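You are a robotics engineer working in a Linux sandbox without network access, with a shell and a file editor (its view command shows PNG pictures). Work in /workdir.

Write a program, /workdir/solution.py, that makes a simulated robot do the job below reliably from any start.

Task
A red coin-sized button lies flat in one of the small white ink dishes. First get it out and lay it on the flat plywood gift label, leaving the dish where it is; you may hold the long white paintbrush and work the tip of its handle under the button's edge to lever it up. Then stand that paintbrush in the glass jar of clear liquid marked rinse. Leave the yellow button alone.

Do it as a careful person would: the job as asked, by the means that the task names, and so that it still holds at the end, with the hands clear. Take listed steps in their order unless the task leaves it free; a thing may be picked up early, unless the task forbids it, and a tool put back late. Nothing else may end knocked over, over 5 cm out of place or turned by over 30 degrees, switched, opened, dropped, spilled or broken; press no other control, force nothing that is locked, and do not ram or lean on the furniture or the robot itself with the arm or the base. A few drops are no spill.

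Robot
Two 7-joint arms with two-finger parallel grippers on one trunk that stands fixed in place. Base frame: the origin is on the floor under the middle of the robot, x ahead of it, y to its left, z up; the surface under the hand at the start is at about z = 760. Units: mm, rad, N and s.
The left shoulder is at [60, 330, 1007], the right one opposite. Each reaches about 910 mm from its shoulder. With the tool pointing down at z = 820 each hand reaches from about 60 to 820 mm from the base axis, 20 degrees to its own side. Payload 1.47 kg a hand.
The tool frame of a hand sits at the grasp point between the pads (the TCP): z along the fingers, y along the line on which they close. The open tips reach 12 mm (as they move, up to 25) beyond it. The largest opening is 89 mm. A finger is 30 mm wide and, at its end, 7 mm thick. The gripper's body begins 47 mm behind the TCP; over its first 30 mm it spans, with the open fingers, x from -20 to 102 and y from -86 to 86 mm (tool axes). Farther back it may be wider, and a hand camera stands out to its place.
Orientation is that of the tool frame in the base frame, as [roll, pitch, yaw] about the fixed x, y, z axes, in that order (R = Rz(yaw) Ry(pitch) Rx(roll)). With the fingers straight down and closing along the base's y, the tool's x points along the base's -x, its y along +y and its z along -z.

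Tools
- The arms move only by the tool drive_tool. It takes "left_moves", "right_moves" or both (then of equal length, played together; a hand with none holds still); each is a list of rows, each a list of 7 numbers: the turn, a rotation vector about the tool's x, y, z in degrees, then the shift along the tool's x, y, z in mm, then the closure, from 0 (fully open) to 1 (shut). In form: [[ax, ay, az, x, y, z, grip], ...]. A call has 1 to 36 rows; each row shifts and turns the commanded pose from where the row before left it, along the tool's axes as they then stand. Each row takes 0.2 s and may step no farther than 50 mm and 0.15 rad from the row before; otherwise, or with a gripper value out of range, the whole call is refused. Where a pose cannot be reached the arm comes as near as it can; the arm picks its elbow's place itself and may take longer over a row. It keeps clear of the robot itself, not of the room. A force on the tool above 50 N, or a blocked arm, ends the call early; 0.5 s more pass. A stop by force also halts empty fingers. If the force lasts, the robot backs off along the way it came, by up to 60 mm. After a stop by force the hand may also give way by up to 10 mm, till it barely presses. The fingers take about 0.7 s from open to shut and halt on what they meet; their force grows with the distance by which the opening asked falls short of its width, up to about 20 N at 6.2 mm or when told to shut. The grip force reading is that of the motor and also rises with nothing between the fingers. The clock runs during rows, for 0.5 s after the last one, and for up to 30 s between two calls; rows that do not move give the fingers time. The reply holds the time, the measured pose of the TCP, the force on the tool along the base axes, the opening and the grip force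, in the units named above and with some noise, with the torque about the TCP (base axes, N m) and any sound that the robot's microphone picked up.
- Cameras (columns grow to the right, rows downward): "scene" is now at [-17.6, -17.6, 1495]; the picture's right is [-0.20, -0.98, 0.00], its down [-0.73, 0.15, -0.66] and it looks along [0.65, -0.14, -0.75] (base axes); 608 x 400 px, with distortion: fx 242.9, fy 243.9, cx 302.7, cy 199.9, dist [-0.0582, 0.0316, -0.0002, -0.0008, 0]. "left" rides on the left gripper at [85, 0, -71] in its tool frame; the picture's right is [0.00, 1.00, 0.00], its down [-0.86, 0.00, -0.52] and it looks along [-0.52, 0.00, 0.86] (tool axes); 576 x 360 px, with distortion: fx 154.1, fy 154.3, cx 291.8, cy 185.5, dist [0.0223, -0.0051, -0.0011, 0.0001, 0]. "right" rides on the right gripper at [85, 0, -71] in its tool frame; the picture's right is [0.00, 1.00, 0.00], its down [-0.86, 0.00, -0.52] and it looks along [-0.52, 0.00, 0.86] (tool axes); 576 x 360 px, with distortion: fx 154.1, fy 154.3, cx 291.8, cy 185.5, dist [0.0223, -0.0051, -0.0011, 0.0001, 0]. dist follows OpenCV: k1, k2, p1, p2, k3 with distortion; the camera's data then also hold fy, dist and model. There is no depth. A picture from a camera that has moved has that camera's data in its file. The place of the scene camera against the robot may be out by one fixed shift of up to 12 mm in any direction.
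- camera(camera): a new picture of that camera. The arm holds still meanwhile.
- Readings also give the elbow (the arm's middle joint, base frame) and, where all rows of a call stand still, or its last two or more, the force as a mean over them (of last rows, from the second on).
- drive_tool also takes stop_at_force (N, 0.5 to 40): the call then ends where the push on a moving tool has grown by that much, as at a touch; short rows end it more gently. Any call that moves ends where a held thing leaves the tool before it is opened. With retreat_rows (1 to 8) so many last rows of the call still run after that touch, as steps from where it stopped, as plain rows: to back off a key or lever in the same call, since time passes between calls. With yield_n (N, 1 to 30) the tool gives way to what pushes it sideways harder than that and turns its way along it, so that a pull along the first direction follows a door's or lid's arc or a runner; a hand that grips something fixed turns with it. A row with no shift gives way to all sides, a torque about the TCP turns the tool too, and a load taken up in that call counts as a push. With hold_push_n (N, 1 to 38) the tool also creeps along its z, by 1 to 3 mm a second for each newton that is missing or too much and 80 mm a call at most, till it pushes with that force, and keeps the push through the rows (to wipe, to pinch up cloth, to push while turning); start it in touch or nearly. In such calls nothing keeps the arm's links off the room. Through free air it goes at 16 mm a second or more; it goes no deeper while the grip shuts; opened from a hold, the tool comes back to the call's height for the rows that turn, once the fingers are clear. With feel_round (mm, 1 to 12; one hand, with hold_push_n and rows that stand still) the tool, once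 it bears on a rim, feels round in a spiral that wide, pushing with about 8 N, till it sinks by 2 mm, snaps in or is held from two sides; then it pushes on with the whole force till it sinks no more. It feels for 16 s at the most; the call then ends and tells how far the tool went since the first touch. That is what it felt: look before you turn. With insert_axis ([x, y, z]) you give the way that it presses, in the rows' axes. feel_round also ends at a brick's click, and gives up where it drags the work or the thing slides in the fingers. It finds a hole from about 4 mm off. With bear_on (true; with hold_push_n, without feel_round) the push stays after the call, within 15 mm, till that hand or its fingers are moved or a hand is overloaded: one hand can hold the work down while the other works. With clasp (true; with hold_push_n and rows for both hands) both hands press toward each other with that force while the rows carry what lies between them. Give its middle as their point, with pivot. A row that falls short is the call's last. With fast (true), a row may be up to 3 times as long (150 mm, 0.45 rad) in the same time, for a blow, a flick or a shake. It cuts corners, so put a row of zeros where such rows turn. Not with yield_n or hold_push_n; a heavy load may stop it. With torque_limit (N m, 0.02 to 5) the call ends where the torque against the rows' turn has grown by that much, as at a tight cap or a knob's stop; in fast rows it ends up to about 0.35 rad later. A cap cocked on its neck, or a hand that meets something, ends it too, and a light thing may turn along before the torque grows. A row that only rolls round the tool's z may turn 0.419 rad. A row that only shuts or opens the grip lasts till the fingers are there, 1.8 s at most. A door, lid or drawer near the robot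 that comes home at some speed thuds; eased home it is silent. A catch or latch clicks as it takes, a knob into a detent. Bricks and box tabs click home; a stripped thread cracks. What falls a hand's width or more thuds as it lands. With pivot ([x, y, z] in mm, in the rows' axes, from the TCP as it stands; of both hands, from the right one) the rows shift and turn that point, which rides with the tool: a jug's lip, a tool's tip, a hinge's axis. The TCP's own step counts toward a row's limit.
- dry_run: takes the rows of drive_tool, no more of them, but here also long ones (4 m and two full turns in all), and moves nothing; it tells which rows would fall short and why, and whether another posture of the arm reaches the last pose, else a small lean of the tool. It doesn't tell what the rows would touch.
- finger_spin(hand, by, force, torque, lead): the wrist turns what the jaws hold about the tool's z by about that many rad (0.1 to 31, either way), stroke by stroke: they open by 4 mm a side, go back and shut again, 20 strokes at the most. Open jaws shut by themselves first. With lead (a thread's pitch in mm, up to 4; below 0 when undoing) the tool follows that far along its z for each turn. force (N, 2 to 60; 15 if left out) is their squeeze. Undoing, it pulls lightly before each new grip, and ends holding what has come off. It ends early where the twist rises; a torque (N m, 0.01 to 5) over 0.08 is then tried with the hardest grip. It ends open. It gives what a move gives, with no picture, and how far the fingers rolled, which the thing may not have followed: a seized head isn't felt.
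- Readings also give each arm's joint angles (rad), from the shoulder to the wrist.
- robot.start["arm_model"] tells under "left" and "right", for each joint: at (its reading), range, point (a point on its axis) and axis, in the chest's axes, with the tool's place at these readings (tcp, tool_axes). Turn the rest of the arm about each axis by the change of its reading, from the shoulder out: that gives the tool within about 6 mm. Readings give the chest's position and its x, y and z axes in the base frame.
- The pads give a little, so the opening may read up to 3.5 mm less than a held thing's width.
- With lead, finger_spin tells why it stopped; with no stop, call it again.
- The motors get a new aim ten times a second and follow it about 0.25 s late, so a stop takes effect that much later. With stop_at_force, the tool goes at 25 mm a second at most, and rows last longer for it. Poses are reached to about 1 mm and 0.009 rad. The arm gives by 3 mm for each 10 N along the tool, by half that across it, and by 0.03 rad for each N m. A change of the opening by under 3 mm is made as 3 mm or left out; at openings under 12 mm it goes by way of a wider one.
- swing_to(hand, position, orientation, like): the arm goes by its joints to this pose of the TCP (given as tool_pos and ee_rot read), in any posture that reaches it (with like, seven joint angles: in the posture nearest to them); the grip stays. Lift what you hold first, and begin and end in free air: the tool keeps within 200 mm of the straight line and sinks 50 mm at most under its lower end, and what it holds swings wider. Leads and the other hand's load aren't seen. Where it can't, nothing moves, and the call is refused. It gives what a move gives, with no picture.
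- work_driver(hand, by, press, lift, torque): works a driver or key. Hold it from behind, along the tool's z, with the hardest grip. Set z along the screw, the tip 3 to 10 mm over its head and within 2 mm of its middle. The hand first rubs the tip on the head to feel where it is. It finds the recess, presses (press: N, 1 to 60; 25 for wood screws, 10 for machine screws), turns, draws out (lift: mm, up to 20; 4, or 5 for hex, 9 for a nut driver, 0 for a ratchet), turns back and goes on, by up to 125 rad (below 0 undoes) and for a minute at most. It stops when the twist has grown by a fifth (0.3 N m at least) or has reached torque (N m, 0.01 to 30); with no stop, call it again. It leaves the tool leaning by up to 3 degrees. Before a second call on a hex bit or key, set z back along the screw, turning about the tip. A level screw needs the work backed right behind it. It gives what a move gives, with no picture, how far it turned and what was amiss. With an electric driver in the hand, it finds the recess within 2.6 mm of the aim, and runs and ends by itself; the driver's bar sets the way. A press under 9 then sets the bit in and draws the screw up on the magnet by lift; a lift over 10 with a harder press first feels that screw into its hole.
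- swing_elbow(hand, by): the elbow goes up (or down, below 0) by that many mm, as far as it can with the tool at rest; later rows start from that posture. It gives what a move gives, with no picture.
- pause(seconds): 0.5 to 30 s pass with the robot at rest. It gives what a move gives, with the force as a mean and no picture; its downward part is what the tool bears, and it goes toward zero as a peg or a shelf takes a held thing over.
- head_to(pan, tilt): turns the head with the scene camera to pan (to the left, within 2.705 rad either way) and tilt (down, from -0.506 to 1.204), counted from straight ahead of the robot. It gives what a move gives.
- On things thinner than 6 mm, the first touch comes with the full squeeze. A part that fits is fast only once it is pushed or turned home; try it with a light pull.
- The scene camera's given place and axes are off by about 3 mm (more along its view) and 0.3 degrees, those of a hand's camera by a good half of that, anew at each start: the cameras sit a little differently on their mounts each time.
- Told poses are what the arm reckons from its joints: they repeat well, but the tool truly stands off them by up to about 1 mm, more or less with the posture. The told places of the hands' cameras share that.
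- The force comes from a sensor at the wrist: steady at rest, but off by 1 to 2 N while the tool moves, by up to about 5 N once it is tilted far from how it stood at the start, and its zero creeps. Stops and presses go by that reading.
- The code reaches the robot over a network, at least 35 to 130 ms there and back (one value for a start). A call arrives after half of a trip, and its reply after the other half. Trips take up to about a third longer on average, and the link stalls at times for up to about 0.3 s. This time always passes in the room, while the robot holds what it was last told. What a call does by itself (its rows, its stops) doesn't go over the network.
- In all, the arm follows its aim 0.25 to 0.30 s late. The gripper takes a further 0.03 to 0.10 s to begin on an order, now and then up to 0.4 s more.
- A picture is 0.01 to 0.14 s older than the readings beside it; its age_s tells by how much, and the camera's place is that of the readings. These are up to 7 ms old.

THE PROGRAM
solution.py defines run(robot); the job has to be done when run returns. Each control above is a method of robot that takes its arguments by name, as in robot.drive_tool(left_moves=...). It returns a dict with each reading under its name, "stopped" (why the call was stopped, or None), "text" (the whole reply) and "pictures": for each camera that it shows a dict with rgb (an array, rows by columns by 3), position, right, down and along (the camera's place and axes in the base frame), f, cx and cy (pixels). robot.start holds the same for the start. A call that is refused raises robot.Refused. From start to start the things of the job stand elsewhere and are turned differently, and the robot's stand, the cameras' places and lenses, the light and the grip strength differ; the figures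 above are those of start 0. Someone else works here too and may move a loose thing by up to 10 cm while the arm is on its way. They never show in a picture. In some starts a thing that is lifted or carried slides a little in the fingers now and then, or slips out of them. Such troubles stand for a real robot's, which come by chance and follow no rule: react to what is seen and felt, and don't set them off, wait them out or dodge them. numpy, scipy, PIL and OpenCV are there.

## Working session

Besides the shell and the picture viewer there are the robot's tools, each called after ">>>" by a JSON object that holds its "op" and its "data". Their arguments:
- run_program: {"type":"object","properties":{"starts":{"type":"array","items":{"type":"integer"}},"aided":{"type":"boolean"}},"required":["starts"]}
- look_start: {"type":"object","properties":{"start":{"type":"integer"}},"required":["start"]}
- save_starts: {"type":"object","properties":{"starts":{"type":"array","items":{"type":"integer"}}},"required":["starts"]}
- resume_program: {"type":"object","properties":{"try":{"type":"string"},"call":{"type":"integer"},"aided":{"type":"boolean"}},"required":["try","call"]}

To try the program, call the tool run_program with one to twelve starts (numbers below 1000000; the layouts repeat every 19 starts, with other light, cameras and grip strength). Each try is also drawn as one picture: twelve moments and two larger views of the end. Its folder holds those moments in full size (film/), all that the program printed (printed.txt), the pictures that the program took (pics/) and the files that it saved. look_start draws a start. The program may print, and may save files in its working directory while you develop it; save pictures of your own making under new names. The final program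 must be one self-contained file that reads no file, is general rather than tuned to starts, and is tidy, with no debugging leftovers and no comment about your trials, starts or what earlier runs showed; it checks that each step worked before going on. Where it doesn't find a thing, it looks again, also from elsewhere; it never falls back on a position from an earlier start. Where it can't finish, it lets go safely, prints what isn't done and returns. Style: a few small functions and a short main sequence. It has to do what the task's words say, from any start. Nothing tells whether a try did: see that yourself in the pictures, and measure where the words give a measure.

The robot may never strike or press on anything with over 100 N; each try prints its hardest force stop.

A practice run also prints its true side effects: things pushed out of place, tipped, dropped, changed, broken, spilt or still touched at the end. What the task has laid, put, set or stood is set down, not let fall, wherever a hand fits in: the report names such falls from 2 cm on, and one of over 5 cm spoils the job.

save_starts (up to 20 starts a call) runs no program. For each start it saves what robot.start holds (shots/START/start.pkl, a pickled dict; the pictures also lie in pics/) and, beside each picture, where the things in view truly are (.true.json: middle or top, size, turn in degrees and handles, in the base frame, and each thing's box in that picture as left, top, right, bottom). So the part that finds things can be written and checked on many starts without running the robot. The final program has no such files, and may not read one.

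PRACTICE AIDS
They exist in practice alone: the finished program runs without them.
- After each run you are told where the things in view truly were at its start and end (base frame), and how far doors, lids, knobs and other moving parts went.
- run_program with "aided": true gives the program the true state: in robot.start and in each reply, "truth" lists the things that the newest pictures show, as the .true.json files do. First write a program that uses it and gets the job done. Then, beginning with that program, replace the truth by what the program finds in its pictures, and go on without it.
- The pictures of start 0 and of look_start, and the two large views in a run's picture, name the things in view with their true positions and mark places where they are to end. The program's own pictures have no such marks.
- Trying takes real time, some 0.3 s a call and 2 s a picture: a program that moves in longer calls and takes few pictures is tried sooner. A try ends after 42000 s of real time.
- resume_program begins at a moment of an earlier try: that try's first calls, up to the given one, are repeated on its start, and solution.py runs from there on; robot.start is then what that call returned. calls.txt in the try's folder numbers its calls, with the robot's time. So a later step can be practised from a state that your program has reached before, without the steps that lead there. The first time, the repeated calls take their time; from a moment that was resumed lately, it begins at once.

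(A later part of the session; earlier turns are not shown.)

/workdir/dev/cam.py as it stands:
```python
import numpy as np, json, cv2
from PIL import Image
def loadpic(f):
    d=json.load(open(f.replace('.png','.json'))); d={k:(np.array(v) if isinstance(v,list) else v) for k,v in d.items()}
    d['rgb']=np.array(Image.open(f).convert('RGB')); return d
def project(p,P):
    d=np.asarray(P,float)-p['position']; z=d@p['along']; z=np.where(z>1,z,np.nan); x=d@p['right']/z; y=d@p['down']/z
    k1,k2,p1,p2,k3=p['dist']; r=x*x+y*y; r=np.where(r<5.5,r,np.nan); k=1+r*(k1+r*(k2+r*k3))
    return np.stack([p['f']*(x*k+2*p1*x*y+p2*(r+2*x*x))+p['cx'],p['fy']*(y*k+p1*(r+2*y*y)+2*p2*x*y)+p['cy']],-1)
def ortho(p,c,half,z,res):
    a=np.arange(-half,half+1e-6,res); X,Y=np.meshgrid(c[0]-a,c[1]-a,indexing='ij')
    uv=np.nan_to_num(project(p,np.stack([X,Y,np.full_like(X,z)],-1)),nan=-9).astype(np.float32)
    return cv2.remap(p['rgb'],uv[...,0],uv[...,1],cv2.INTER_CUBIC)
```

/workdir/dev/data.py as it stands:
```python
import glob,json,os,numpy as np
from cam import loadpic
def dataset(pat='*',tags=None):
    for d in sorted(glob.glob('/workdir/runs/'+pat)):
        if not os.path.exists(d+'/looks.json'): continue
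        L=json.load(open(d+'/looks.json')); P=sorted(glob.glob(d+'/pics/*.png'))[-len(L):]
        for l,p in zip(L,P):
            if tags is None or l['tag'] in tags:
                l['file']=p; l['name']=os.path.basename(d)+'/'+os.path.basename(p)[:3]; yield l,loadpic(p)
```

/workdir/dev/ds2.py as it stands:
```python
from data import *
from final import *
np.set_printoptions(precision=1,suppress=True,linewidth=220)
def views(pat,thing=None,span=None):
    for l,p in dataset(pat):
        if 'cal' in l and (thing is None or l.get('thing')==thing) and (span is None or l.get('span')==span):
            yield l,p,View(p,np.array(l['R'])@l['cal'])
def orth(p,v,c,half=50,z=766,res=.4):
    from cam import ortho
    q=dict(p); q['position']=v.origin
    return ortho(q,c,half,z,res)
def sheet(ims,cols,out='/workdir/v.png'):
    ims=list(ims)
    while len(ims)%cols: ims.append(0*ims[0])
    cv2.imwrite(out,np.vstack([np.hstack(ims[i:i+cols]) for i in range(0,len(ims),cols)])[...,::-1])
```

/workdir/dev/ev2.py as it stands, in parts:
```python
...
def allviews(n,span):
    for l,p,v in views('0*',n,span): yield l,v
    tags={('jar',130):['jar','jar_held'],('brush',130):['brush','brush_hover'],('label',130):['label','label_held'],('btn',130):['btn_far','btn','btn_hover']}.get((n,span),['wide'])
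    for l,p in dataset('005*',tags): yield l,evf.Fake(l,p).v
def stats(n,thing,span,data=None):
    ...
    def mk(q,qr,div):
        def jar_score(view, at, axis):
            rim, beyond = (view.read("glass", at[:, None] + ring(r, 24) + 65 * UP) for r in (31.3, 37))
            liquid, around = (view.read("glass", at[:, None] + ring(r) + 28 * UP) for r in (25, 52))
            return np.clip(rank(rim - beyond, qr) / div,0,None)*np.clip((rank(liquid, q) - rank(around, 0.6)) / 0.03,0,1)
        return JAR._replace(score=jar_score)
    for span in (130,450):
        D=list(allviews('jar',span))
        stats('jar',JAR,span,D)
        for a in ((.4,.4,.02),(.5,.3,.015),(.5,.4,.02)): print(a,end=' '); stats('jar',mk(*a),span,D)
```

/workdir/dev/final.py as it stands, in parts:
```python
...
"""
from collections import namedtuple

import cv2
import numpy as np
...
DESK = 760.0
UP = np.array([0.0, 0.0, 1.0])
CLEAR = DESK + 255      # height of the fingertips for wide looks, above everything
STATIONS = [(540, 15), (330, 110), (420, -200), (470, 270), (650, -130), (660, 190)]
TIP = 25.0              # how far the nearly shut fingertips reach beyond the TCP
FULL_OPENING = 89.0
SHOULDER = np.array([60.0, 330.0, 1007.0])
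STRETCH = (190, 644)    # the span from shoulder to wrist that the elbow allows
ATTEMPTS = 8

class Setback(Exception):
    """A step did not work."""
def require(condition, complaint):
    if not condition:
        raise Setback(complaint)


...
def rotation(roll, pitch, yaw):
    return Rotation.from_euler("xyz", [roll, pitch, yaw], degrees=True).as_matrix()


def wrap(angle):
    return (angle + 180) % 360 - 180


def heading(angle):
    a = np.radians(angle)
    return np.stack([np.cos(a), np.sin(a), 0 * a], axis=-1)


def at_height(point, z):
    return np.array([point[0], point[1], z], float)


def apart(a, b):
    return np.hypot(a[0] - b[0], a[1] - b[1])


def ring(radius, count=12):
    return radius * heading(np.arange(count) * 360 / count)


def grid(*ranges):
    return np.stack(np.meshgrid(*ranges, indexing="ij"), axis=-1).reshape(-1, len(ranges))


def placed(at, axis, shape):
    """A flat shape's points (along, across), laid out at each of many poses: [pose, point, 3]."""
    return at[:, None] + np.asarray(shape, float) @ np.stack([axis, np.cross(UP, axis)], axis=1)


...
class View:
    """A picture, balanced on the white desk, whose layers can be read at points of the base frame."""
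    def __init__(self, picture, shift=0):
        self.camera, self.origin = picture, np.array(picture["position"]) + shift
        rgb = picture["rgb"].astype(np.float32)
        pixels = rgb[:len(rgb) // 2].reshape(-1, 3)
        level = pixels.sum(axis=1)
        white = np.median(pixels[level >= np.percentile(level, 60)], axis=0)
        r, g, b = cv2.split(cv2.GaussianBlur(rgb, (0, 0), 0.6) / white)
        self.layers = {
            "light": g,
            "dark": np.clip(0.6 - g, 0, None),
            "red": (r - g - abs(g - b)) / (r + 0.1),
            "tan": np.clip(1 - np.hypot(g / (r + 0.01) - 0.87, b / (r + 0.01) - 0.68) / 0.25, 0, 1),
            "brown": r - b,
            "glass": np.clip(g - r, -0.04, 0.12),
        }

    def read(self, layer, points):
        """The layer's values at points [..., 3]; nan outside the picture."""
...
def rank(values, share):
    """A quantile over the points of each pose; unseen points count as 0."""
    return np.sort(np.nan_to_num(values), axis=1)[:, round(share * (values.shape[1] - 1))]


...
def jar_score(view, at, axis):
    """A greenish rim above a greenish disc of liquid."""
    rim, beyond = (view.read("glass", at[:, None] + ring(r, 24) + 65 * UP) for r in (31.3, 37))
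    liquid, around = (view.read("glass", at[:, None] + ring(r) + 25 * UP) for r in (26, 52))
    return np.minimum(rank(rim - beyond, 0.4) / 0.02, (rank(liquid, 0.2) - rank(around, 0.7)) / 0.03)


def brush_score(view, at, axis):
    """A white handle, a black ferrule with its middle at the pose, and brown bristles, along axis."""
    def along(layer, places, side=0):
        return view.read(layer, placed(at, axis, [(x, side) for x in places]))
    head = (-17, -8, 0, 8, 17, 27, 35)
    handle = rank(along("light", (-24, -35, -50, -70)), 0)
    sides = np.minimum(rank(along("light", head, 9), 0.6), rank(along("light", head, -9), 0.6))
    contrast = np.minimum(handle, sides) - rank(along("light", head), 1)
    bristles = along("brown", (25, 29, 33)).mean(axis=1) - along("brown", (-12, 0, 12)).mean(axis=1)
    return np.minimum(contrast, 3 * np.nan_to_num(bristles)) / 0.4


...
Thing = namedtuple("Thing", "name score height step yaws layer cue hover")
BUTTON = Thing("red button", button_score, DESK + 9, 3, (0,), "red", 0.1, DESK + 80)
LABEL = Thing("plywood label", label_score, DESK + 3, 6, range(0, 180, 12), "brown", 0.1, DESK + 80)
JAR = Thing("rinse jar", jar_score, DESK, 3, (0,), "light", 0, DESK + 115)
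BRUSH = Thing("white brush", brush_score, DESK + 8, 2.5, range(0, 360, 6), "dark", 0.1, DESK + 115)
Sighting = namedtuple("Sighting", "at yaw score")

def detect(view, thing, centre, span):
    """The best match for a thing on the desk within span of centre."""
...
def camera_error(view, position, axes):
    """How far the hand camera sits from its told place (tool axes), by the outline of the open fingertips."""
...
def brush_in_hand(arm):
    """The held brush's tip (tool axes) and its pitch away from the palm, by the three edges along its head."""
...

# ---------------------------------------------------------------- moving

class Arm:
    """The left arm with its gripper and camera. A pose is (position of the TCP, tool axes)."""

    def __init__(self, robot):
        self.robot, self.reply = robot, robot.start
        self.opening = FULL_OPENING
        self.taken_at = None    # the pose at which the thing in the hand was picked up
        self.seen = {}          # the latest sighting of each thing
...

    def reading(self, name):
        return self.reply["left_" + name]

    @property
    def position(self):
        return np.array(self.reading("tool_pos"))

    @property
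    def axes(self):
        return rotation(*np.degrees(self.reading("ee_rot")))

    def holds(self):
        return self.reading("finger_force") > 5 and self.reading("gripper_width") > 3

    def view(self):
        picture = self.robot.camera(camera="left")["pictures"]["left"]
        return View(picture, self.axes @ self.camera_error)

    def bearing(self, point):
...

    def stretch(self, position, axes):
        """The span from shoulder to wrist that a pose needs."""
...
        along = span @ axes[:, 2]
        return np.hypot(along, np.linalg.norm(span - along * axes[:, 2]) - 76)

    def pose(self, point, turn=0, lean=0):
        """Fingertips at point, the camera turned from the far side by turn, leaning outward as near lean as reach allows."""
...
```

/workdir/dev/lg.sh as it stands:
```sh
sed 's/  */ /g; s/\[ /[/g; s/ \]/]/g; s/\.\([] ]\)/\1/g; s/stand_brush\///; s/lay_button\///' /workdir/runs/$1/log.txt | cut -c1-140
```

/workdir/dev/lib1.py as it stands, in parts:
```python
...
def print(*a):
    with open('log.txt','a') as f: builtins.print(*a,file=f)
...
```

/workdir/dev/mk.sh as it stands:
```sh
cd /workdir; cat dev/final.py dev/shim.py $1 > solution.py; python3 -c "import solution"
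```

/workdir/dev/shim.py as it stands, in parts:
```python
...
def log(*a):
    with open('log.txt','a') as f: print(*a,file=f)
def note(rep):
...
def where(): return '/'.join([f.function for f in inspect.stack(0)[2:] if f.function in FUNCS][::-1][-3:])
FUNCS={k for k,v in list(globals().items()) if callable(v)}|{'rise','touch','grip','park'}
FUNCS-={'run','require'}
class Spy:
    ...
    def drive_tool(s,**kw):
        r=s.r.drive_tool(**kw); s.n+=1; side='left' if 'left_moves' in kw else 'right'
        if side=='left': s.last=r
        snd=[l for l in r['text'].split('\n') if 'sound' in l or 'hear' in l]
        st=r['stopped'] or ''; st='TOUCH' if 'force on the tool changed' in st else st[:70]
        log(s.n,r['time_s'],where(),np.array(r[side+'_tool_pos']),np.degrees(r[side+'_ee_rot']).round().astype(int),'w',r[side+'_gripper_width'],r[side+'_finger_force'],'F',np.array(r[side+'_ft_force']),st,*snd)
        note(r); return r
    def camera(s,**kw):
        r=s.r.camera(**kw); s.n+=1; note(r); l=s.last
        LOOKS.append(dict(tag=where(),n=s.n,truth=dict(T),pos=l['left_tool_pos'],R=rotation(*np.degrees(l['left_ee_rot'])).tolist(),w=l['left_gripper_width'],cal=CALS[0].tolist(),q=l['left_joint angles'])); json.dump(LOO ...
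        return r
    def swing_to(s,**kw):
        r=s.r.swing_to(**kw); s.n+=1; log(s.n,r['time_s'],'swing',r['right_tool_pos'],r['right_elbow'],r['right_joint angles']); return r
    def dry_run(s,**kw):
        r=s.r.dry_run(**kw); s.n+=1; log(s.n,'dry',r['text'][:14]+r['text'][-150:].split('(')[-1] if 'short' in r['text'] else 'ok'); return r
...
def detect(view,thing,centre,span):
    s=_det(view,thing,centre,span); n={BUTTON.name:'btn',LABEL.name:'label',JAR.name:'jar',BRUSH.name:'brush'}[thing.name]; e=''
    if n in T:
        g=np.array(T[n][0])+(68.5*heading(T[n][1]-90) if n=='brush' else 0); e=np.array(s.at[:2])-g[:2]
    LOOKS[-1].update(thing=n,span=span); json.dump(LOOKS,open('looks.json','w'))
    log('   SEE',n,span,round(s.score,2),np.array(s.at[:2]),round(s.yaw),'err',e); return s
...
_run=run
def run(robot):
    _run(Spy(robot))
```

```bash
cd /workdir/dev && python3 - <<'EOF'
s=open('final.py').read()
def rep(a,b):
    global s
    assert s.count(a)>=1,a
    s=s.replace(a,b)
rep('''ring(r) + 25 * UP) for r in (26, 52))
    return np.minimum(rank(rim - beyond, 0.4) / 0.02, (rank(liquid, 0.2) - rank(around, 0.7)) / 0.03)
''','''ring(r) + 28 * UP) for r in (25, 52))
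    return np.clip(rank(rim - beyond, 0.35) / 0.02, 0, None) * np.clip((rank(liquid, 0.45) - rank(around, 0.6)) / 0.03, 0, 1)


def dish_score(view, at, axis):
    """A white rim around a darker pool."""
    rim, pool = (view.read("light", at[:, None] + ring(r, 24)) for r in (37.5, 32.5))
    return rank(rim - pool, 0.25) / 0.15
''')
rep('''np.clip(g - r, -0.04, 0.12),''','''np.clip(g - r, -0.04, 0.12) * (g > 0.45),''')
rep('''    contrast = np.minimum(handle, sides) - rank(along("light", head), 1)
    bristles = along("brown", (25, 29, 33)).mean(axis=1) - along("brown", (-12, 0, 12)).mean(axis=1)
''','''    contrast = np.minimum(handle, sides) - along("light", head).max(axis=1)
    bristles = along("brown", (25, 29, 33)).mean(axis=1) - along("brown", (-12, 0, 12)).mean(axis=1).clip(-0.02)
''')
rep('''np.minimum(contrast, 3 * np.nan_to_num(bristles)) / 0.4''','''np.nan_to_num(np.minimum(contrast, 3 * bristles)) / 0.4''')
rep('''Sighting = named''','''DISH = Thing("ink dish", dish_score, DESK + 15, 1.5, (0,), "light", 0, None)
Sighting = named''')
open('final.py','w').write(s)
EOF
python3 - <<'EOF'
from ev2 import *
for n,t in (('jar',JAR),('brush',BRUSH),('label',LABEL),('btn',BUTTON)):
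    for span in (130,450): stats(n,t,span)
out=[]
for l,v in allviews('btn',130):
    if 'dish' not in l['truth']: continue
    b=np.array(l['truth']['btn'][0]); d=np.array(l['truth']['dish'][0]); s=detect(v,DISH,b,75)
    out.append((apart(b,d)<75,s.score,*(s.at-d)[:2],l['name']))
P=np.array([o[1:4] for o in out if o[0]]); print(len(P),np.percentile(P,[0,10,50,90,100],axis=0).round(2).tolist())
print(sorted((round(float(o[1]),2),round(o[2]),round(o[3]),o[4]) for o in out if not o[0])[-6:])
EOF
```

```text
jar 130 33 low [('009_start9/084', 1.05), ('009_start3/406', 1.19), ('009_start9/058', 1.2), ('009_start3/402', 1.26)] q25/med [1.43, 2.03] err [0.7 1.4 2. ] false [(0.05000000074505806, 457.0, 57.0), (0.05999999865889549, 446.0, -330.0), (0.05999999865889549, 459.0, 58.0)]
jar 450 24 low [('009_start16/054', 0.0), ('005_start4/004', 0.0), ('005_start11/004', 0.21), ('005_start8/004', 0.5)] q25/med [0.8, 1.0] err [1.2 2.3 4.3] false [(0.20000000298023224, 661.0, -1.0), (0.23000000417232513, 616.0, -7.0), (0.23000000417232513, 618.0, -1.0)]
brush 130 27 low [('009_start3/417', 0.0), ('009_start3/419', 0.0), ('009_start3/376', 0.0), ('009_start3/421', 0.0)] q25/med [0.98, 1.26] err [1.2 2.6 2.9] false [(0.46000000834465027, 661.0, 73.0), (0.49000000953674316, 841.0, 57.0), (0.5600000023841858, 866.0, 14.0)]
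brush 450 23 low [('009_start3/374', 0.15), ('009_start3/425', 0.19), ('009_start3/463', 0.23), ('005_start8/004', 0.92)] q25/med [0.95, 1.1] err [2.7 4.1 4.4] false [(0.47999998927116394, 802.0, -210.0), (0.47999998927116394, 853.0, -259.0), (0.5, 852.0, -259.0)]
label 130 44 low [('005_start4/033', 0.24), ('008_start16/030', 0.75), ('008_start16/007', 0.87), ('005_start5/006', 0.89)] q25/med [0.9, 0.91] err [1.3 1.9 2.6] false [(0.05000000074505806, 640.0, 178.0), (0.05999999865889549, 512.0, 295.0), (0.05999999865889549, 626.0, 165.0)]
label 450 27 low [('008_start6/006', 0.0), ('008_start6/004', 0.0), ('008_start6/009', 0.0), ('005_start4/036', 0.0)] q25/med [0.0, 0.74] err [1.9 2.4 2.7] false [(0.25999999046325684, 838.0, -254.0), (0.27000001072883606, 837.0, -192.0), (0.27000001072883606, 863.0, -227.0)]
btn 130 64 low [('009_start10/045', 0.0), ('009_start12/047', 0.0), ('009_start3/035', 0.0), ('009_start9/045', 0.0)] q25/med [0.96, 1.07] err [0.9 2.  4.9] false [(0.05999999865889549, 492.0, 247.0), (0.05999999865889549, 787.0, 11.0), (0.25, 552.0, 199.0)]
btn 450 34 low [('008_start6/055', 0.0), ('009_start12/049', 0.0), ('009_start9/048', 0.0), ('009_start9/050', 0.63)] q25/med [0.84, 0.9] err [1.3 2.  3.1] false [(0.18000000715255737, 805.0, -311.0), (0.1899999976158142, 803.0, -312.0), (0.20000000298023224, 802.0, -311.0)]
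87 [[0.32, -76.88, -1.54], [1.51, -0.91, -0.96], [2.06, 0.35, -0.2], [2.56, 1.14, 0.45], [2.85, 1.49, 13.55]]
[(0.43, -74, 11, '009_start3/139'), (0.43, -74, 11, '009_start3/229'), (0.44, -74, 11, '009_start3/174'), (0.45, -74, 11, '009_start3/157'), (0.45, -74, 11, '009_start3/196'), (0.47, -74, 11, '009_start3/098')]
```

```bash
cd /workdir/dev && python3 - <<'EOF'
s=open('final.py').read()
def rep(a,b):
    global s
    assert s.count(a)>=1,a
    s=s.replace(a,b)
rep('rank(rim - pool, 0.25) / 0.15','rank(rim - pool, 0.25) / 0.3')
rep('3 * bristles)) / 0.4','3 * bristles)) / 0.6')
rep('from collections import namedtuple\n','from collections import namedtuple\nfrom contextlib import suppress\n')
rep('ATTEMPTS = 8','MATCH = 0.42            # the least score that counts as having seen a thing\nATTEMPTS = 5')
s=s[:s.index('# ---------------------------------------------------------------- moving')]+'''# ---------------------------------------------------------------- moving

def bearing(point):
    return np.degrees(np.arctan2(point[1] - SHOULDER[1], point[0] - SHOULDER[0]))


def stretch(position, axes):
    """The span from shoulder to wrist that a pose needs. A pose is (position of the TCP, tool axes)."""
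    span = position - 247 * axes[:, 2] - SHOULDER
    along = span @ axes[:, 2]
    return np.hypot(along, np.linalg.norm(span - along * axes[:, 2]) - 76)


def within_reach(position, axes):
    return position - max(0, stretch(position, axes) - STRETCH[1]) * heading(bearing(position))


def lean_for(point, wanted=0):
    """The outward lean of the hand, nearest to the wanted one, with which the fingertips reach a point."""
    for lean in sorted(np.arange(-30, 60, 0.5), key=lambda lean: abs(lean - wanted)):
        axes = rotation(180, -lean, bearing(point))
        if STRETCH[0] < stretch(point - TIP * axes[:, 2], axes) < STRETCH[1] - 1:
            return lean
    raise Setback("a place is out of reach")


def hand_pose(point, turn=0, lean=0):
    """The fingertips at a point, with the camera on the far side of the hand or turned away from there."""
    axes = rotation(0, -lean_for(point, lean), bearing(point)) @ rotation(180, 0, turn)
    return point - TIP * axes[:, 2], axes


class Arm:
    """The left arm with its gripper and camera."""

    def __init__(self, robot):
        self.robot, self.reply = robot, robot.start
        self.opening = FULL_OPENING
        self.taken_at = None    # the pose at which the thing in the hand was picked up
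        self.seen = {}          # where each thing was last known to be
        self.camera_error = camera_error(View(robot.start["pictures"]["left"]), self.position, self.axes)

    @property
    def position(self):
        return np.array(self.reply["left_tool_pos"])

    @property
    def axes(self):
        return rotation(*np.degrees(self.reply["left_ee_rot"]))

    @property
    def tips(self):
        return self.position + TIP * self.axes[:, 2]

    @property
    def width(self):
        return self.reply["left_gripper_width"]

    def squeezes(self, force):
        return self.reply["left_finger_force"] > force and self.width > 3

    def view(self):
        return View(self.robot.camera(camera="left")["pictures"]["left"], self.axes @ self.camera_error)

    def rows(self, position, axes, step=30):
        """Rows to a pose that keep within reach and turn the wrist the way its range allows."""
        def angles(position, axes, twist):
            roll, pitch, yaw = Rotation.from_matrix(axes).as_euler("xyz", degrees=True)
            middle = bearing(position) + twist
            return np.array([roll % 360, pitch, middle + wrap(yaw - middle)])
        start = angles(self.position, self.axes, np.degrees(self.reply["left_joint angles"][6]))
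        swing, way = angles(position, axes, 0) - start, position - self.position
        count = int(max(np.linalg.norm(way) / step, abs(swing).sum() / 8)) + 1
        rows, here, frame = [], self.position, self.axes
        for share in np.arange(1, count + 1) / count:
            turned = rotation(*(start + share * swing))
            there = within_reach(self.position + share * way, turned) if share < 1 else position
            turn = Rotation.from_matrix(frame.T @ turned).as_rotvec(degrees=True)
            rows.append(np.r_[turn, frame.T @ (there - here), 1 - self.opening / FULL_OPENING].tolist())
            here, frame = there, turned
        return rows

    def drive(self, rows, **options):
        self.reply = self.robot.drive_tool(left_moves=rows, **options)
        if self.taken_at is not None and not self.squeezes(4):
            self.taken_at = None
            raise Setback("the held thing slipped out")

    def move(self, position, axes, step=30, **options):
        """Head for a pose; tells whether the way was free."""
        rows = self.rows(position, axes, step)
        for first in range(0, len(rows), 36):
            self.drive(rows[first:first + 36], **options)
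            if self.reply["stopped"]:
                return False
        return True

    def go(self, position, axes):
        require(self.move(position, axes) and np.linalg.norm(self.position - position) < 10, "the arm fell short")

    def shift(self, by, step=30, **options):
        return self.move(self.position + by, self.axes, step, **options)

    def grip(self, opening):
        self.opening = opening
        self.drive([[0, 0, 0, 0, 0, 0, 1 - opening / FULL_OPENING]])

    def touch(self, depth):
        """Sink slowly until the hand meets something."""
        self.shift(-depth * UP, 0.6, stop_at_force=1.5)

    def land(self, position, axes):
        """Come down on a pose from above, and go on from there until the hand meets something."""
        self.go(position + 60 * UP, axes)
        if self.move(position, axes, 5, stop_at_force=4):
            self.touch(20)

    def rise(self, height):
        """Take the fingertips up to a height, slowly at first."""
        if self.tips[2] < DESK + 15:
            self.shift(14 * UP, 3)
        if self.tips[2] < height:
            self.move(within_reach(self.position + (height - self.tips[2]) * UP, self.axes), self.axes)


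# ---------------------------------------------------------------- finding, picking up and setting down

def look_pose(thing, sighting):
    """The hand above a thing: over the brush's balance point, and beside the jar, which a held brush would hide."""
    point = at_height(sighting.at, thing.hover)
    if thing is BRUSH:
        point -= 60 * heading(sighting.yaw)
        return hand_pose(point, np.clip(wrap(sighting.yaw - bearing(point)), -165, 165))
    return hand_pose(point + (70 if thing is JAR else 0) * heading(bearing(point) + 90))


def candidates(arm, thing):
    """Where a thing may be: where it was last, then whatever is most like it from each station."""
    if thing in arm.seen:
        yield arm.seen.pop(thing)
    for station in STATIONS:
        arm.go(*hand_pose(at_height(station, CLEAR), lean=30))
        yield detect(arm.view(), thing, station, 450)


def find(arm, thing):
    """Hover over a thing and give its place, once a close look has found it right under the hand."""
    for sighting in candidates(arm, thing):
        for _ in range(4):
            if sighting.score < MATCH:
                break
            arm.go(*look_pose(thing, sighting))
            expected, sighting = sighting, detect(arm.view(), thing, sighting.at, 130)
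            if sighting.score >= MATCH and apart(sighting.at, expected.at) < 12:
                arm.seen[thing] = sighting
                return sighting
    raise Setback(f"the {thing.name} was not found")


def pick_up(arm, position, axes, width):
    """Land the fingers on both sides of a thing of this width and pinch it; tells whether they have it."""
    arm.land(position, axes)
    surface = arm.position[2]
    # The fingers close in small steps and just clear of the surface, so that they drag no dish along.
    for _ in range(3):
        if arm.position[2] < surface + 0.65:
            arm.shift((surface + 0.9 - arm.position[2]) * UP)
    while arm.opening - 3.1 > width + 0.3 and not arm.squeezes(4):
        arm.grip(arm.opening - 3.1)
    arm.touch(3)
    while arm.opening > width - 5 and not arm.squeezes(12):
        arm.grip(arm.opening - 3.1)
    if arm.squeezes(12) and abs(arm.width - width) < 3.5:
        arm.taken_at = arm.position, arm.axes
    else:
        arm.grip(arm.width + 4)
    return arm.taken_at is not None


def let_go(arm):
    arm.taken_at = None
    arm.grip(arm.width + 2.7)


def set_down(arm, position, axes):
    """Lower the held thing until it rests at about this pose, and leave it there."""
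    arm.land(position + 10 * UP, axes)
    let_go(arm)
    arm.shift(UP)
    arm.grip(arm.opening + 3.5)
    arm.rise(BUTTON.hover)


def withdraw(arm):
    """Put back what the hand still holds, and take the hand up clear of everything."""
    with suppress(Setback, arm.robot.Refused):
        if arm.taken_at is not None:
            position, axes = arm.taken_at
            arm.rise(DESK + 200)
            arm.go(within_reach(position + 120 * UP, axes), axes)
            set_down(arm, position, axes)
    with suppress(Setback, arm.robot.Refused):
        arm.rise(CLEAR)


# ---------------------------------------------------------------- the button

def roomy_spot(point, obstacles):
    """The nearest spot with room for the fingers round the button: the point itself if it will do."""
    def room(spot):
        return np.hypot(*(obstacles - spot)[:, :2].T).min()
    if room(point) < 31:
        for _ in range(60):
            if room(point) < 34.3:
                point = max(point + ring(1, 36), key=room)
    return point


def free_button(arm):
    """Find the button; while it lies close to a dish's wall or the brush, slide it away with a fingertip."""
    for _ in range(4):
        brush = find(arm, BRUSH)
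        obstacles = brush.at + np.arange(-182, 45, 3)[:, None] * heading(brush.yaw)
        button = find(arm, BUTTON).at
        dish = detect(arm.view(), DISH, button, 75)
        if dish.score >= MATCH:
            obstacles = np.r_[obstacles, dish.at + ring(35, 72)]
        way = roomy_spot(button, obstacles) - button
        if not way.any():
            return button
        arm.grip(0)
        arm.land(*hand_pose(at_height(button + 7 * way / np.linalg.norm(way), DESK + 20)))
        if arm.tips[2] < DESK + 13:
            arm.shift(way, 2, hold_push_n=2)
        arm.rise(BUTTON.hover)
    return find(arm, BUTTON).at


def button_pose(point, turn, lean):
    """A leaning hand holds the button toward the low corners of its fingers."""
    return hand_pose(point + np.clip(lean, -7, 7) * heading(bearing(point)), turn, lean)


def button_is_laid(arm):
    return apart(find(arm, LABEL).at, find(arm, BUTTON).at) < 13


def lay_button(arm):
    """Pinch the button by its edge, from other sides if need be, and lay it on the label."""
    find(arm, LABEL)
    for turn in (0, 90, 45, -45):
        button = at_height(free_button(arm), DESK + 18)
        lean = lean_for(button)
        arm.grip(31)
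        picked = pick_up(arm, *button_pose(button, turn, lean), 24)
        arm.rise(BUTTON.hover)
        if picked:
            label = arm.seen[BUTTON] = find(arm, LABEL)
            set_down(arm, *button_pose(label.at, turn, lean))
            require(button_is_laid(arm), "the button does not lie on the label")
            return
    raise Setback("the button could not be picked up")


# ---------------------------------------------------------------- the brush

def jar_poses(jar, tip, pitch, roll, azimuth):
    """The poses with the held brush, bristles down and slanting toward azimuth, above the jar and in it."""
    axes = rotation(180 + roll, 57, azimuth) @ rotation(0, pitch, 0)
    return [(jar + out * heading(azimuth) + up * UP - axes @ tip, axes) for out, up in ((3, 90), (20, 8))]


def jar_approach(arm, jar, tip, pitch):
    """The roll and azimuth for the brush that suit the arm best."""
    def strain(way):
        stretches = [stretch(*pose) for pose in jar_poses(jar, tip, pitch, *way)]
        return abs(way[0]) + 0.2 * abs(abs(way[1] - bearing(jar)) - 90) + 5 * max(0, max(stretches) - 620)
    for way in sorted(grid(range(-60, 61, 20), bearing(jar) + np.arange(-140, 141, 20)), key=strain)[:20]:
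        rows = arm.rows(*jar_poses(jar, tip, pitch, *way)[0])
        if "short" not in arm.robot.dry_run(left_moves=rows[:36])["text"]:
            return way
    raise Setback("the jar is out of reach")


def brush_stands(view, jar, azimuth):
    """Whether the black ferrule shows in the mouth of the jar."""
    mouth = placed((jar + 53 * UP)[None], heading(azimuth)[None], grid(range(-14, 1, 2), range(-6, 7)))
    return rank(view.read("dark", mouth), 0.95)[0] > 0.2


def stand_brush(arm):
    """Take the brush at its balance point, lower its bristles to the jar's floor and let it lean on the rim."""
    if not button_is_laid(arm):
        lay_button(arm)
    find(arm, JAR)
    arm.grip(26.5)
    position, axes = look_pose(BRUSH, find(arm, BRUSH))
    require(pick_up(arm, position + (DESK + 18 - BRUSH.hover) * UP, axes, 10), "the brush could not be picked up")
    arm.rise(BRUSH.hover)
    jar = find(arm, JAR).at
    roll, azimuth = jar_approach(arm, jar, *brush_in_hand(arm))
    for _ in range(2):
        above, inside = jar_poses(jar, *brush_in_hand(arm), roll, azimuth)
        arm.go(*above)
    arm.move(*inside, 8, stop_at_force=3)
    require(arm.position[2] < inside[0][2] + 15, "the brush did not go into the jar")
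    let_go(arm)
    arm.grip(30)
    arm.shift(-70 * arm.axes[:, 2])
    require(brush_stands(arm.view(), jar, azimuth), "the brush does not stand in the jar")


# ---------------------------------------------------------------- the job

def achieve(step, arm):
    """Try a step until it has worked; tells whether it has."""
    for _ in range(ATTEMPTS):
        try:
            step(arm)
            return True
        except (Setback, arm.robot.Refused) as setback:
            print(f"Setback: {setback}.")
            withdraw(arm)
    return False


def run(robot):
    arm = Arm(robot)
    robot.swing_to(hand="right", position=[200, -600, 1080], orientation=[np.pi, 0, np.pi / 2],
                   like=robot.start["right_joint angles"])
    if not achieve(lay_button, arm):
        print("Not done: the button is not on the label, and the brush is not in the jar.")
    elif not achieve(stand_brush, arm):
        print("Not done: the brush is not in the jar.")
    withdraw(arm)
'''
open('final.py','w').write(s)
s=open('shim.py').read()
rep("BRUSH.name:'brush'}","BRUSH.name:'brush',DISH.name:'dish'}")
rep("{'rise','touch','grip','park'}","{'rise','touch','grip','land'}")
rep("FUNCS-={'run','require'}","FUNCS-={'run','require','achieve','stand_brush','lay_button'}")
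rep("    _run(Spy(robot))\n","""    _run(Spy(robot))
    note(robot.camera(camera='scene')); log('END',T)
""")
open('shim.py','w').write(s)
s=open('data.py').read()
rep("P=sorted(glob.glob(d+'/pics/*.png'))[-len(L):]","P=sorted(glob.glob(d+'/pics/*left.png' if 'cal' in L[0] else d+'/pics/*.png'))[-len(L):]")
open('data.py','w').write(s)
EOF
sh mk.sh
```

```text
(no output)
```

>>> {"op": "run_program", "data": {"starts": [3,7,4], "aided": true}}

```text
start 3: the program ran to its end; ended at 223 s after 154 calls; force stops 0; side effects: none; picture: runs/010_start3/film.png
truly, at the start (base frame, mm): red two-hole button middle [749.0, 84.0, 768.0], turned -90.0 degrees; plywood gift label middle [343.0, 89.0, 761.0], turned 37.0 degrees; white filbert brush middle [711.0, 27.0, 767.0], turned 47.0 degrees; rinse jar middle [472.0, -100.0, 792.0], turned 122.0 degrees; yellow two-hole button middle [400.0, -50.0, 762.0], turned -90.0 degrees; platform lid middle [611.0, 279.0, 774.0], turned to -0.2 degrees (shut 0.0, open 172.0); stamping platform middle [612.0, 281.0, 769.0], turned -90.0 degrees
truly, at the end (base frame, mm): red two-hole button middle [340.0, 92.0, 765.0], turned -175.0 degrees; plywood gift label middle [343.0, 89.0, 761.0], turned 37.0 degrees; white filbert brush middle [511.0, -75.0, 853.0], turned -57.0 degrees; rinse jar middle [472.0, -100.0, 792.0], turned 122.0 degrees; yellow two-hole button middle [400.0, -50.0, 762.0], turned -90.0 degrees; unglazed tile coaster middle [590.0, -385.0, 764.0], turned -90.0 degrees; stained paper towel middle [758.0, -53.0, 762.0], its own corners [[612.0, 36.0, 762.0], [620.0, -153.0, 762.0], [905.0, -141.0, 762.0], [897.0, 48.0, 762.0]], 100% lying open; craft mat middle [761.0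, -55.0, 761.0], turned -90.0 degrees; white card middle [762.0, -49.0, 763.0], its own corners [[708.0, 21.0, 763.0], [708.0, -119.0, 763.0], [816.0, -119.0, 763.0], [816.0, 20.0, 763.0]], 100% lying open; rose ink cap middle [816.0, -207.0, 843.0], turned -90.0 degrees; spray pump middle [810.0, -273.0, 858.0], slid to -0.0 (shut 0.0, open 6.0)
truly, parts that move: platform lid turns from 0 (shut) to 172 (open) degrees: -0.2 at the start, -0.2 to -0.2 on the way, -0.2 at the end; spray pump slides from 0 (shut) to 6 (open) mm: -0 at the start, -0 to -0 on the way, -0 at the end
Setback: the held thing slipped out.
Setback: the held thing slipped out.

start 7: the program ran to its end; ended at 163 s after 104 calls; force stops 0; side effects: none; picture: runs/010_start7/film.png
truly, at the start (base frame, mm): red two-hole button middle [699.0, 134.0, 768.0], turned -90.0 degrees; plywood gift label middle [334.0, 182.0, 761.0], turned -88.0 degrees; white filbert brush middle [661.0, 77.0, 767.0], turned 47.0 degrees; rinse jar middle [387.0, -162.0, 792.0], turned -13.0 degrees; platform lid middle [561.0, 329.0, 774.0], turned to -0.2 degrees (shut 0.0, open 172.0); stamping platform middle [562.0, 331.0, 769.0], turned -90.0 degrees; yellow two-hole button middle [350.0, 0.0, 762.0], turned -90.0 degrees
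truly, at the end (base frame, mm): red two-hole button middle [475.0, 156.0, 762.0], turned -57.0 degrees; plywood gift label middle [334.0, 182.0, 761.0], turned -88.0 degrees; white filbert brush middle [661.0, 77.0, 767.0], turned 47.0 degrees; rinse jar middle [387.0, -162.0, 792.0], turned -13.0 degrees; dish of thinned peach ink middle [699.0, 134.0, 769.0], turned -90.0 degrees; three-colour ink swatch middle [732.0, 215.0, 761.0], its own corners [[700.0, 246.0, 760.0], [700.0, 183.0, 762.0], [763.0, 183.0, 762.0], [763.0, 246.0, 760.0]], 100% lying open; black ink cube lid middle [700.0, 310.0, 776.0], turned -90.0 degrees; platform lid middle [561.0, 329.0, 774.0], turned to -0.2 degrees (shut 0.0, open 172.0); dish of thinned rose ink middle [793.0, 131.0, 769.0], turned -90.0 degrees; stamping platform middle [562.0, 331.0, 769.0], turned -90.0 degrees; grey ink swatch middle [805.0, 215.0, 761.0], its own corners [[774.0, 246.0, 760.0], [774.0, 183.0, 762.0], [836.0, 183.0, 762.0], [836.0, 246.0, 760.0]], 100% lying open; white card middle [712.0, 1.0, 763.0], its own corners [[659.0, 71.0, 762.0], [658.0, -69.0, 763.0], [766.0, -69.0, 763.0], [767.0, 70.0, 763.0]], 100% lying open; stained paper towel middle [708.0, -2.0, 762.0], its own corners [[562.0, 86.0, 762.0], [570.0, -103.0, 762.0], [855.0, -91.0, 762.0], [847.0, 98.0, 762.0]], 100% lying open; craft mat middle [711.0, -5.0, 761.0], turned -90.0 degrees; ink pad middle [724.0, 430.0, 767.0], turned -90.0 degrees; ink pad lid middle [797.0, 430.0, 763.0], turned to 180.0 degrees (shut 0.0, open 180.0)
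truly, parts that move: platform lid turns from 0 (shut) to 172 (open) degrees: -0.2 at the start, -0.2 to -0.2 on the way, -0.2 at the end; spray pump slides from 0 (shut) to 6 (open) mm: -0 at the start, -0 to -0 on the way, -0 at the end; ink pad lid turns from 0 (shut) to 180 (open) degrees: 180 at the start, 180 to 180 on the way, 180 at the end
Setback: the held thing slipped out.
Setback: the held thing slipped out.
Setback: the plywood label was not found.
Setback: the plywood label was not found.
Setback: the plywood label was not found.
Not done: the button is not on the label, and the brush is not in the jar.

start 4: the program ran to its end; ended at 154 s after 104 calls; force stops 0; side effects: none; picture: runs/010_start4/film.png
truly, at the start (base frame, mm): red two-hole button middle [699.0, 84.0, 768.0], turned -90.0 degrees; plywood gift label middle [297.0, 102.0, 761.0], turned 107.0 degrees; white filbert brush middle [661.0, 27.0, 767.0], turned 47.0 degrees; rinse jar middle [277.0, -80.0, 792.0], turned -55.0 degrees; platform lid middle [561.0, 279.0, 774.0], turned to -0.2 degrees (shut 0.0, open 172.0); stamping platform middle [562.0, 281.0, 769.0], turned -90.0 degrees; yellow two-hole button middle [350.0, -50.0, 762.0], turned -90.0 degrees; black ink cube lid middle [700.0, 260.0, 776.0], turned -90.0 degrees; dish of thinned peach ink middle [699.0, 84.0, 769.0], turned -90.0 degrees; black ink cube middle [700.0, 260.0, 768.0], turned -90.0 degrees; three-colour ink swatch middle [732.0, 165.0, 761.0], its own corners [[700.0, 196.0, 760.0], [700.0, 133.0, 762.0], [763.0, 133.0, 762.0], [763.0, 196.0, 760.0]], 100% lying open; unglazed tile coaster middle [540.0, -385.0, 764.0], turned -90.0 degrees
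truly, at the end (base frame, mm): red two-hole button middle [297.0, 102.0, 765.0], turned -121.0 degrees; plywood gift label middle [297.0, 102.0, 761.0], turned 107.0 degrees; white filbert brush middle [314.0, -51.0, 853.0], turned -54.0 degrees; rinse jar middle [277.0, -80.0, 792.0], turned -55.0 degrees
truly, parts that move: platform lid turns from 0 (shut) to 172 (open) degrees: -0.2 at the start, -0.2 to -0.2 on the way, -0.2 at the end
Setback: the held thing slipped out.
```

```bash
cd /workdir && sh dev/lg.sh 010_start7 | grep -v "grip \[.* 0\.[0-9] F" | sed -n '20,100p' | cut -c1-118
```

```text
18 28.1 pick_up/land [700.1 134.5 863.7] [180 0 -17] w 30.7 0.1 F [0.2 0 0.1] 
19 31.4 pick_up/land [699.9 134.9 802] [-180 0 -17] w 30.7 0.0 F [0.1 0 0.4] 
20 36.6 pick_up/land/touch [700.5 134.9 790.6] [-180 0 -17] w 30.7 0.7 F [-0.3 0.1 1.1] TOUCH
 T btn([699, 134, 767], -90, 0)
21 37.5 pick_up [700.3 134.8 791.7] [-180 0 -17] w 30.7 0.2 F [0 0.2 0.1] 
 T btn([699, 134, 768], -90, 0)
 T btn([699, 135, 768], -90, 0)
24 41.7 pick_up/touch [700.2 134.9 791.1] [-180 0 -17] w 24.7 0.0 F [-0.1 0.4 0] TOUCH
 T btn([699, 135, 767], -90, 0)
25 43.1 pick_up/grip [700.3 134.9 791.3] [-180 0 -17] w 23.5 17.4 F [0 0.5 0.1] 
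 T btn([699, 135, 768], -90, 0)
26 44.8 rise [700 135.1 805] [-180 0 -17] w 23.5 17.1 F [0 -0.1 0.2] 
 T btn([699, 135, 781], -90, 0)
27 45.9 rise [699.9 135 864.1] [180 0 -17] w 21.6 0.0 F [0 -0.1 -0.2] stopped in row 2 (left hand): the held thing lef
 T btn([708, 143, 768], -18, 0)
28 48.0 withdraw/rise [687.6 138.7 1040.1] [180 0 -17] w 21.6 0.0 F [0 -0.1 0.4] 
29 51.5 find [334.6 182 864.7] [-180 0 -28] w 21.6 0.1 F [-0.1 0 0.2] 
 SEE label 130 0.91 [335.7 182.3] 95 err [1.7 0.3]
31 54.8 free_button/find [667.4 69.1 898.4] [180 1 -43] w 21.6 0.0 F [0 -0.1 0.1] 
 SEE brush 130 0.87 [712.3 30] 317 err [1.2 -0.3]
33 56.5 free_button/find [701.2 134.6 865.3] [-180 0 -17] w 21.6 0.1 F [0.5 0 0.6] 
 SEE btn 130 1.07 [709.2 143.6] 0 err [1.2 0.6]
35 57.5 free_button/find [708.8 143.7 865.3] [180 0 -16] w 21.6 0.0 F [-0.1 -0.2 0.2] 
 SEE btn 130 0.97 [708.9 143.7] 0 err [0.9 0.7]
 SEE dish 75 0.91 [699.6 133.6] 0 err [0.6 -0.4]
38 59.0 free_button/grip [708.8 143.8 865.2] [180 0 -16] w 0.0 21.0 F [0 0 0.2] 
39 59.8 free_button/land [704.2 139.3 864.2] [-180 0 -17] w 0.0 21.1 F [-0.1 0.2 0] 
40 62.9 free_button/land [704.1 137.6 806] [-180 0 -17] w 0.0 20.9 F [-0.2 0 0.3] 
41 68.0 free_button/land/touch [704.3 137.2 794.1] [-180 0 -17] w 0.0 19.6 F [-0.1 0 0.4] TOUCH
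 T btn([708, 143, 767], -18, 0)
42 70.1 free_button [694.3 127.3 793.8] [-180 0 -17] w 0.0 20.3 F [0.7 0.9 2.3] 
 T btn([698, 134, 767], -18, 0)
43 71.8 free_button/rise [694.1 127.4 807.3] [-180 0 -17] w 0.0 21.2 F [0 -0.1 0.3] 
 T btn([698, 133, 768], -18, 0)
44 72.9 free_button/rise [694.8 127.5 864.2] [-180 0 -17] w 0.0 21.1 F [0.1 0.2 -0.1] 
45 74.4 free_button/find [668.5 70.1 901] [180 0 -42] w 0.0 21.4 F [0.1 0.4 0] 
 SEE brush 130 0.89 [712.3 29.9] 317 err [1.2 -0.4]
47 76.2 free_button/find [709.2 144.3 864.2] [-180 0 -16] w 0.0 20.4 F [0.3 0 0.2] 
 SEE btn 130 0.9 [699 133.7] 0 err [1 0.7]
49 77.2 free_button/find [698.7 133.4 865.4] [180 0 -17] w 0.0 20.9 F [0 0.4 -0.1] 
 SEE btn 130 0.99 [699.2 133.7] 0 err [1.2 0.7]
 SEE dish 75 0.89 [699.6 133.5] 0 err [0.6 -0.5]
53 79.5 pick_up/land [698.4 133.8 863.1] [180 0 -17] w 30.7 0.1 F [0.2 0.1 0.1] 
54 82.8 pick_up/land [699.8 134.2 803.2] [180 0 -17] w 30.7 0.1 F [0.1 0.1 0.1] 
55 88.3 pick_up/land/touch [700.5 133.7 790.4] [180 0 -17] w 30.7 0.0 F [0.2 0.2 0.3] TOUCH
 T btn([698, 133, 767], -18, 0)
56 89.2 pick_up [700.4 133.6 791.6] [180 0 -17] w 30.7 0.1 F [0.2 0.1 -0.1] 
 T btn([698, 133, 768], -18, 0)
 T btn([698, 134, 768], -18, 0)
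59 92.8 pick_up/touch [700.5 133.8 790.8] [180 0 -17] w 24.7 0.1 F [-0.1 -0.1 0.1] TOUCH
 T btn([698, 134, 767], -18, 0)
60 93.7 pick_up/grip [700.5 133.8 790.9] [180 0 -17] w 23.3 17.7 F [0 -0.1 0] 
 T btn([698, 134, 768], -17, 0)
61 96.0 rise [700.1 134.1 804.7] [180 0 -17] w 23.3 19.4 F [0.1 0 -0.1] 
 T btn([698, 135, 781], -17, 0)
62 97.2 rise [699.8 133.8 864.6] [180 0 -17] w 23.3 19.1 F [0.2 -0.2 -0.3] 
 T btn([697, 134, 841], -17, 0)
63 99.8 find [436.8 168.5 864.1] [-180 0 -25] w 21.6 0.1 F [-0.3 0.3 0] stopped in row 10 (left hand): the held thing 
 T btn([475, 156, 762], -57, 180)
64 101.7 withdraw/rise [436.5 168.6 1039.8] [-180 0 -25] w 21.6 0.1 F [0.1 -0.1 -0.2] 
65 103.6 find/candidates [529.7 21.4 1036.7] [180 -30 -33] w 21.6 0.0 F [0.5 -0.4 0] 
 SEE label 450 0.25 [822.7 -180.7] 147 err [488.7 -362.7]
67 106.1 find/candidates [320.5 119.4 1035] [-180 -31 -40] w 21.6 0.1 F [0.2 -0.3 -0.5] 
 SEE label 450 0.0 [318 146] 0 err [-16 -36]
69 109.1 find/candidates [413.5 -190.3 1036.1] [180 -30 -56] w 21.6 0.0 F [0.4 -0.1 -0.3] 
 SEE label 450 0.11 [811.5 -149.7] -4 err [477.5 -331.7]
71 113.3 find/candidates [456.4 272.6 1036.2] [180 -30 -8] w 21.6 0.0 F [0.5 -0.4 -0.1] 
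 SEE label 450 0.06 [337.6 182.5] 83 err [3.6 0.5]
73 117.4 find/candidates [642.2 -121.2 1035.8] [-180 -30 -38] w 21.6 0.0 F [0.5 -0.1 0] 
 SEE label 450 0.0 [554 -478] 0 err [220 -660]
75 120.4 find/candidates [649.4 192.4 1036.8] [-180 -30 -14] w 21.6 0.1 F [0.6 -0.4 -0.3] 
 SEE label 450 0.26 [776.1 -247.2] 96 err [442.1 -429.2]
77 122.7 find/candidates [530.1 21.9 1037.6] [-180 -30 -33] w 21.6 0.1 F [0.7 -0.2 -0.2] 
 SEE label 450 0.21 [821.2 -179.9] 146 err [487.2 -361.9]
79 125.3 find/candidates [320.5 117.5 1036.8] [-180 -30 -39] w 21.6 0.0 F [0.6 -0.1 -0.5] 
 SEE label 450 0.13 [341.9 178.6] 80 err [7.9 -3.4]
81 128.3 find/candidates [413.9 -190 1036.8] [180 -30 -55] w 21.6 0.1 F [0.1 -0.2 -0.4] 
 SEE label 450 0.09 [810.5 -150.1] -3 err [476.5 -332.1]
83 132.4 find/candidates [457.9 272.6 1037.4] [180 -30 -8] w 21.6 0.1 F [0.6 0.1 -0.4] 
 SEE label 450 0.09 [333.6 179.6] 95 err [-0.4 -2.4]
85 137.1 find/candidates [641.3 -122.5 1037.7] [-180 -30 -38] w 21.6 0.0 F [0.5 -0.3 -0.3] 
```

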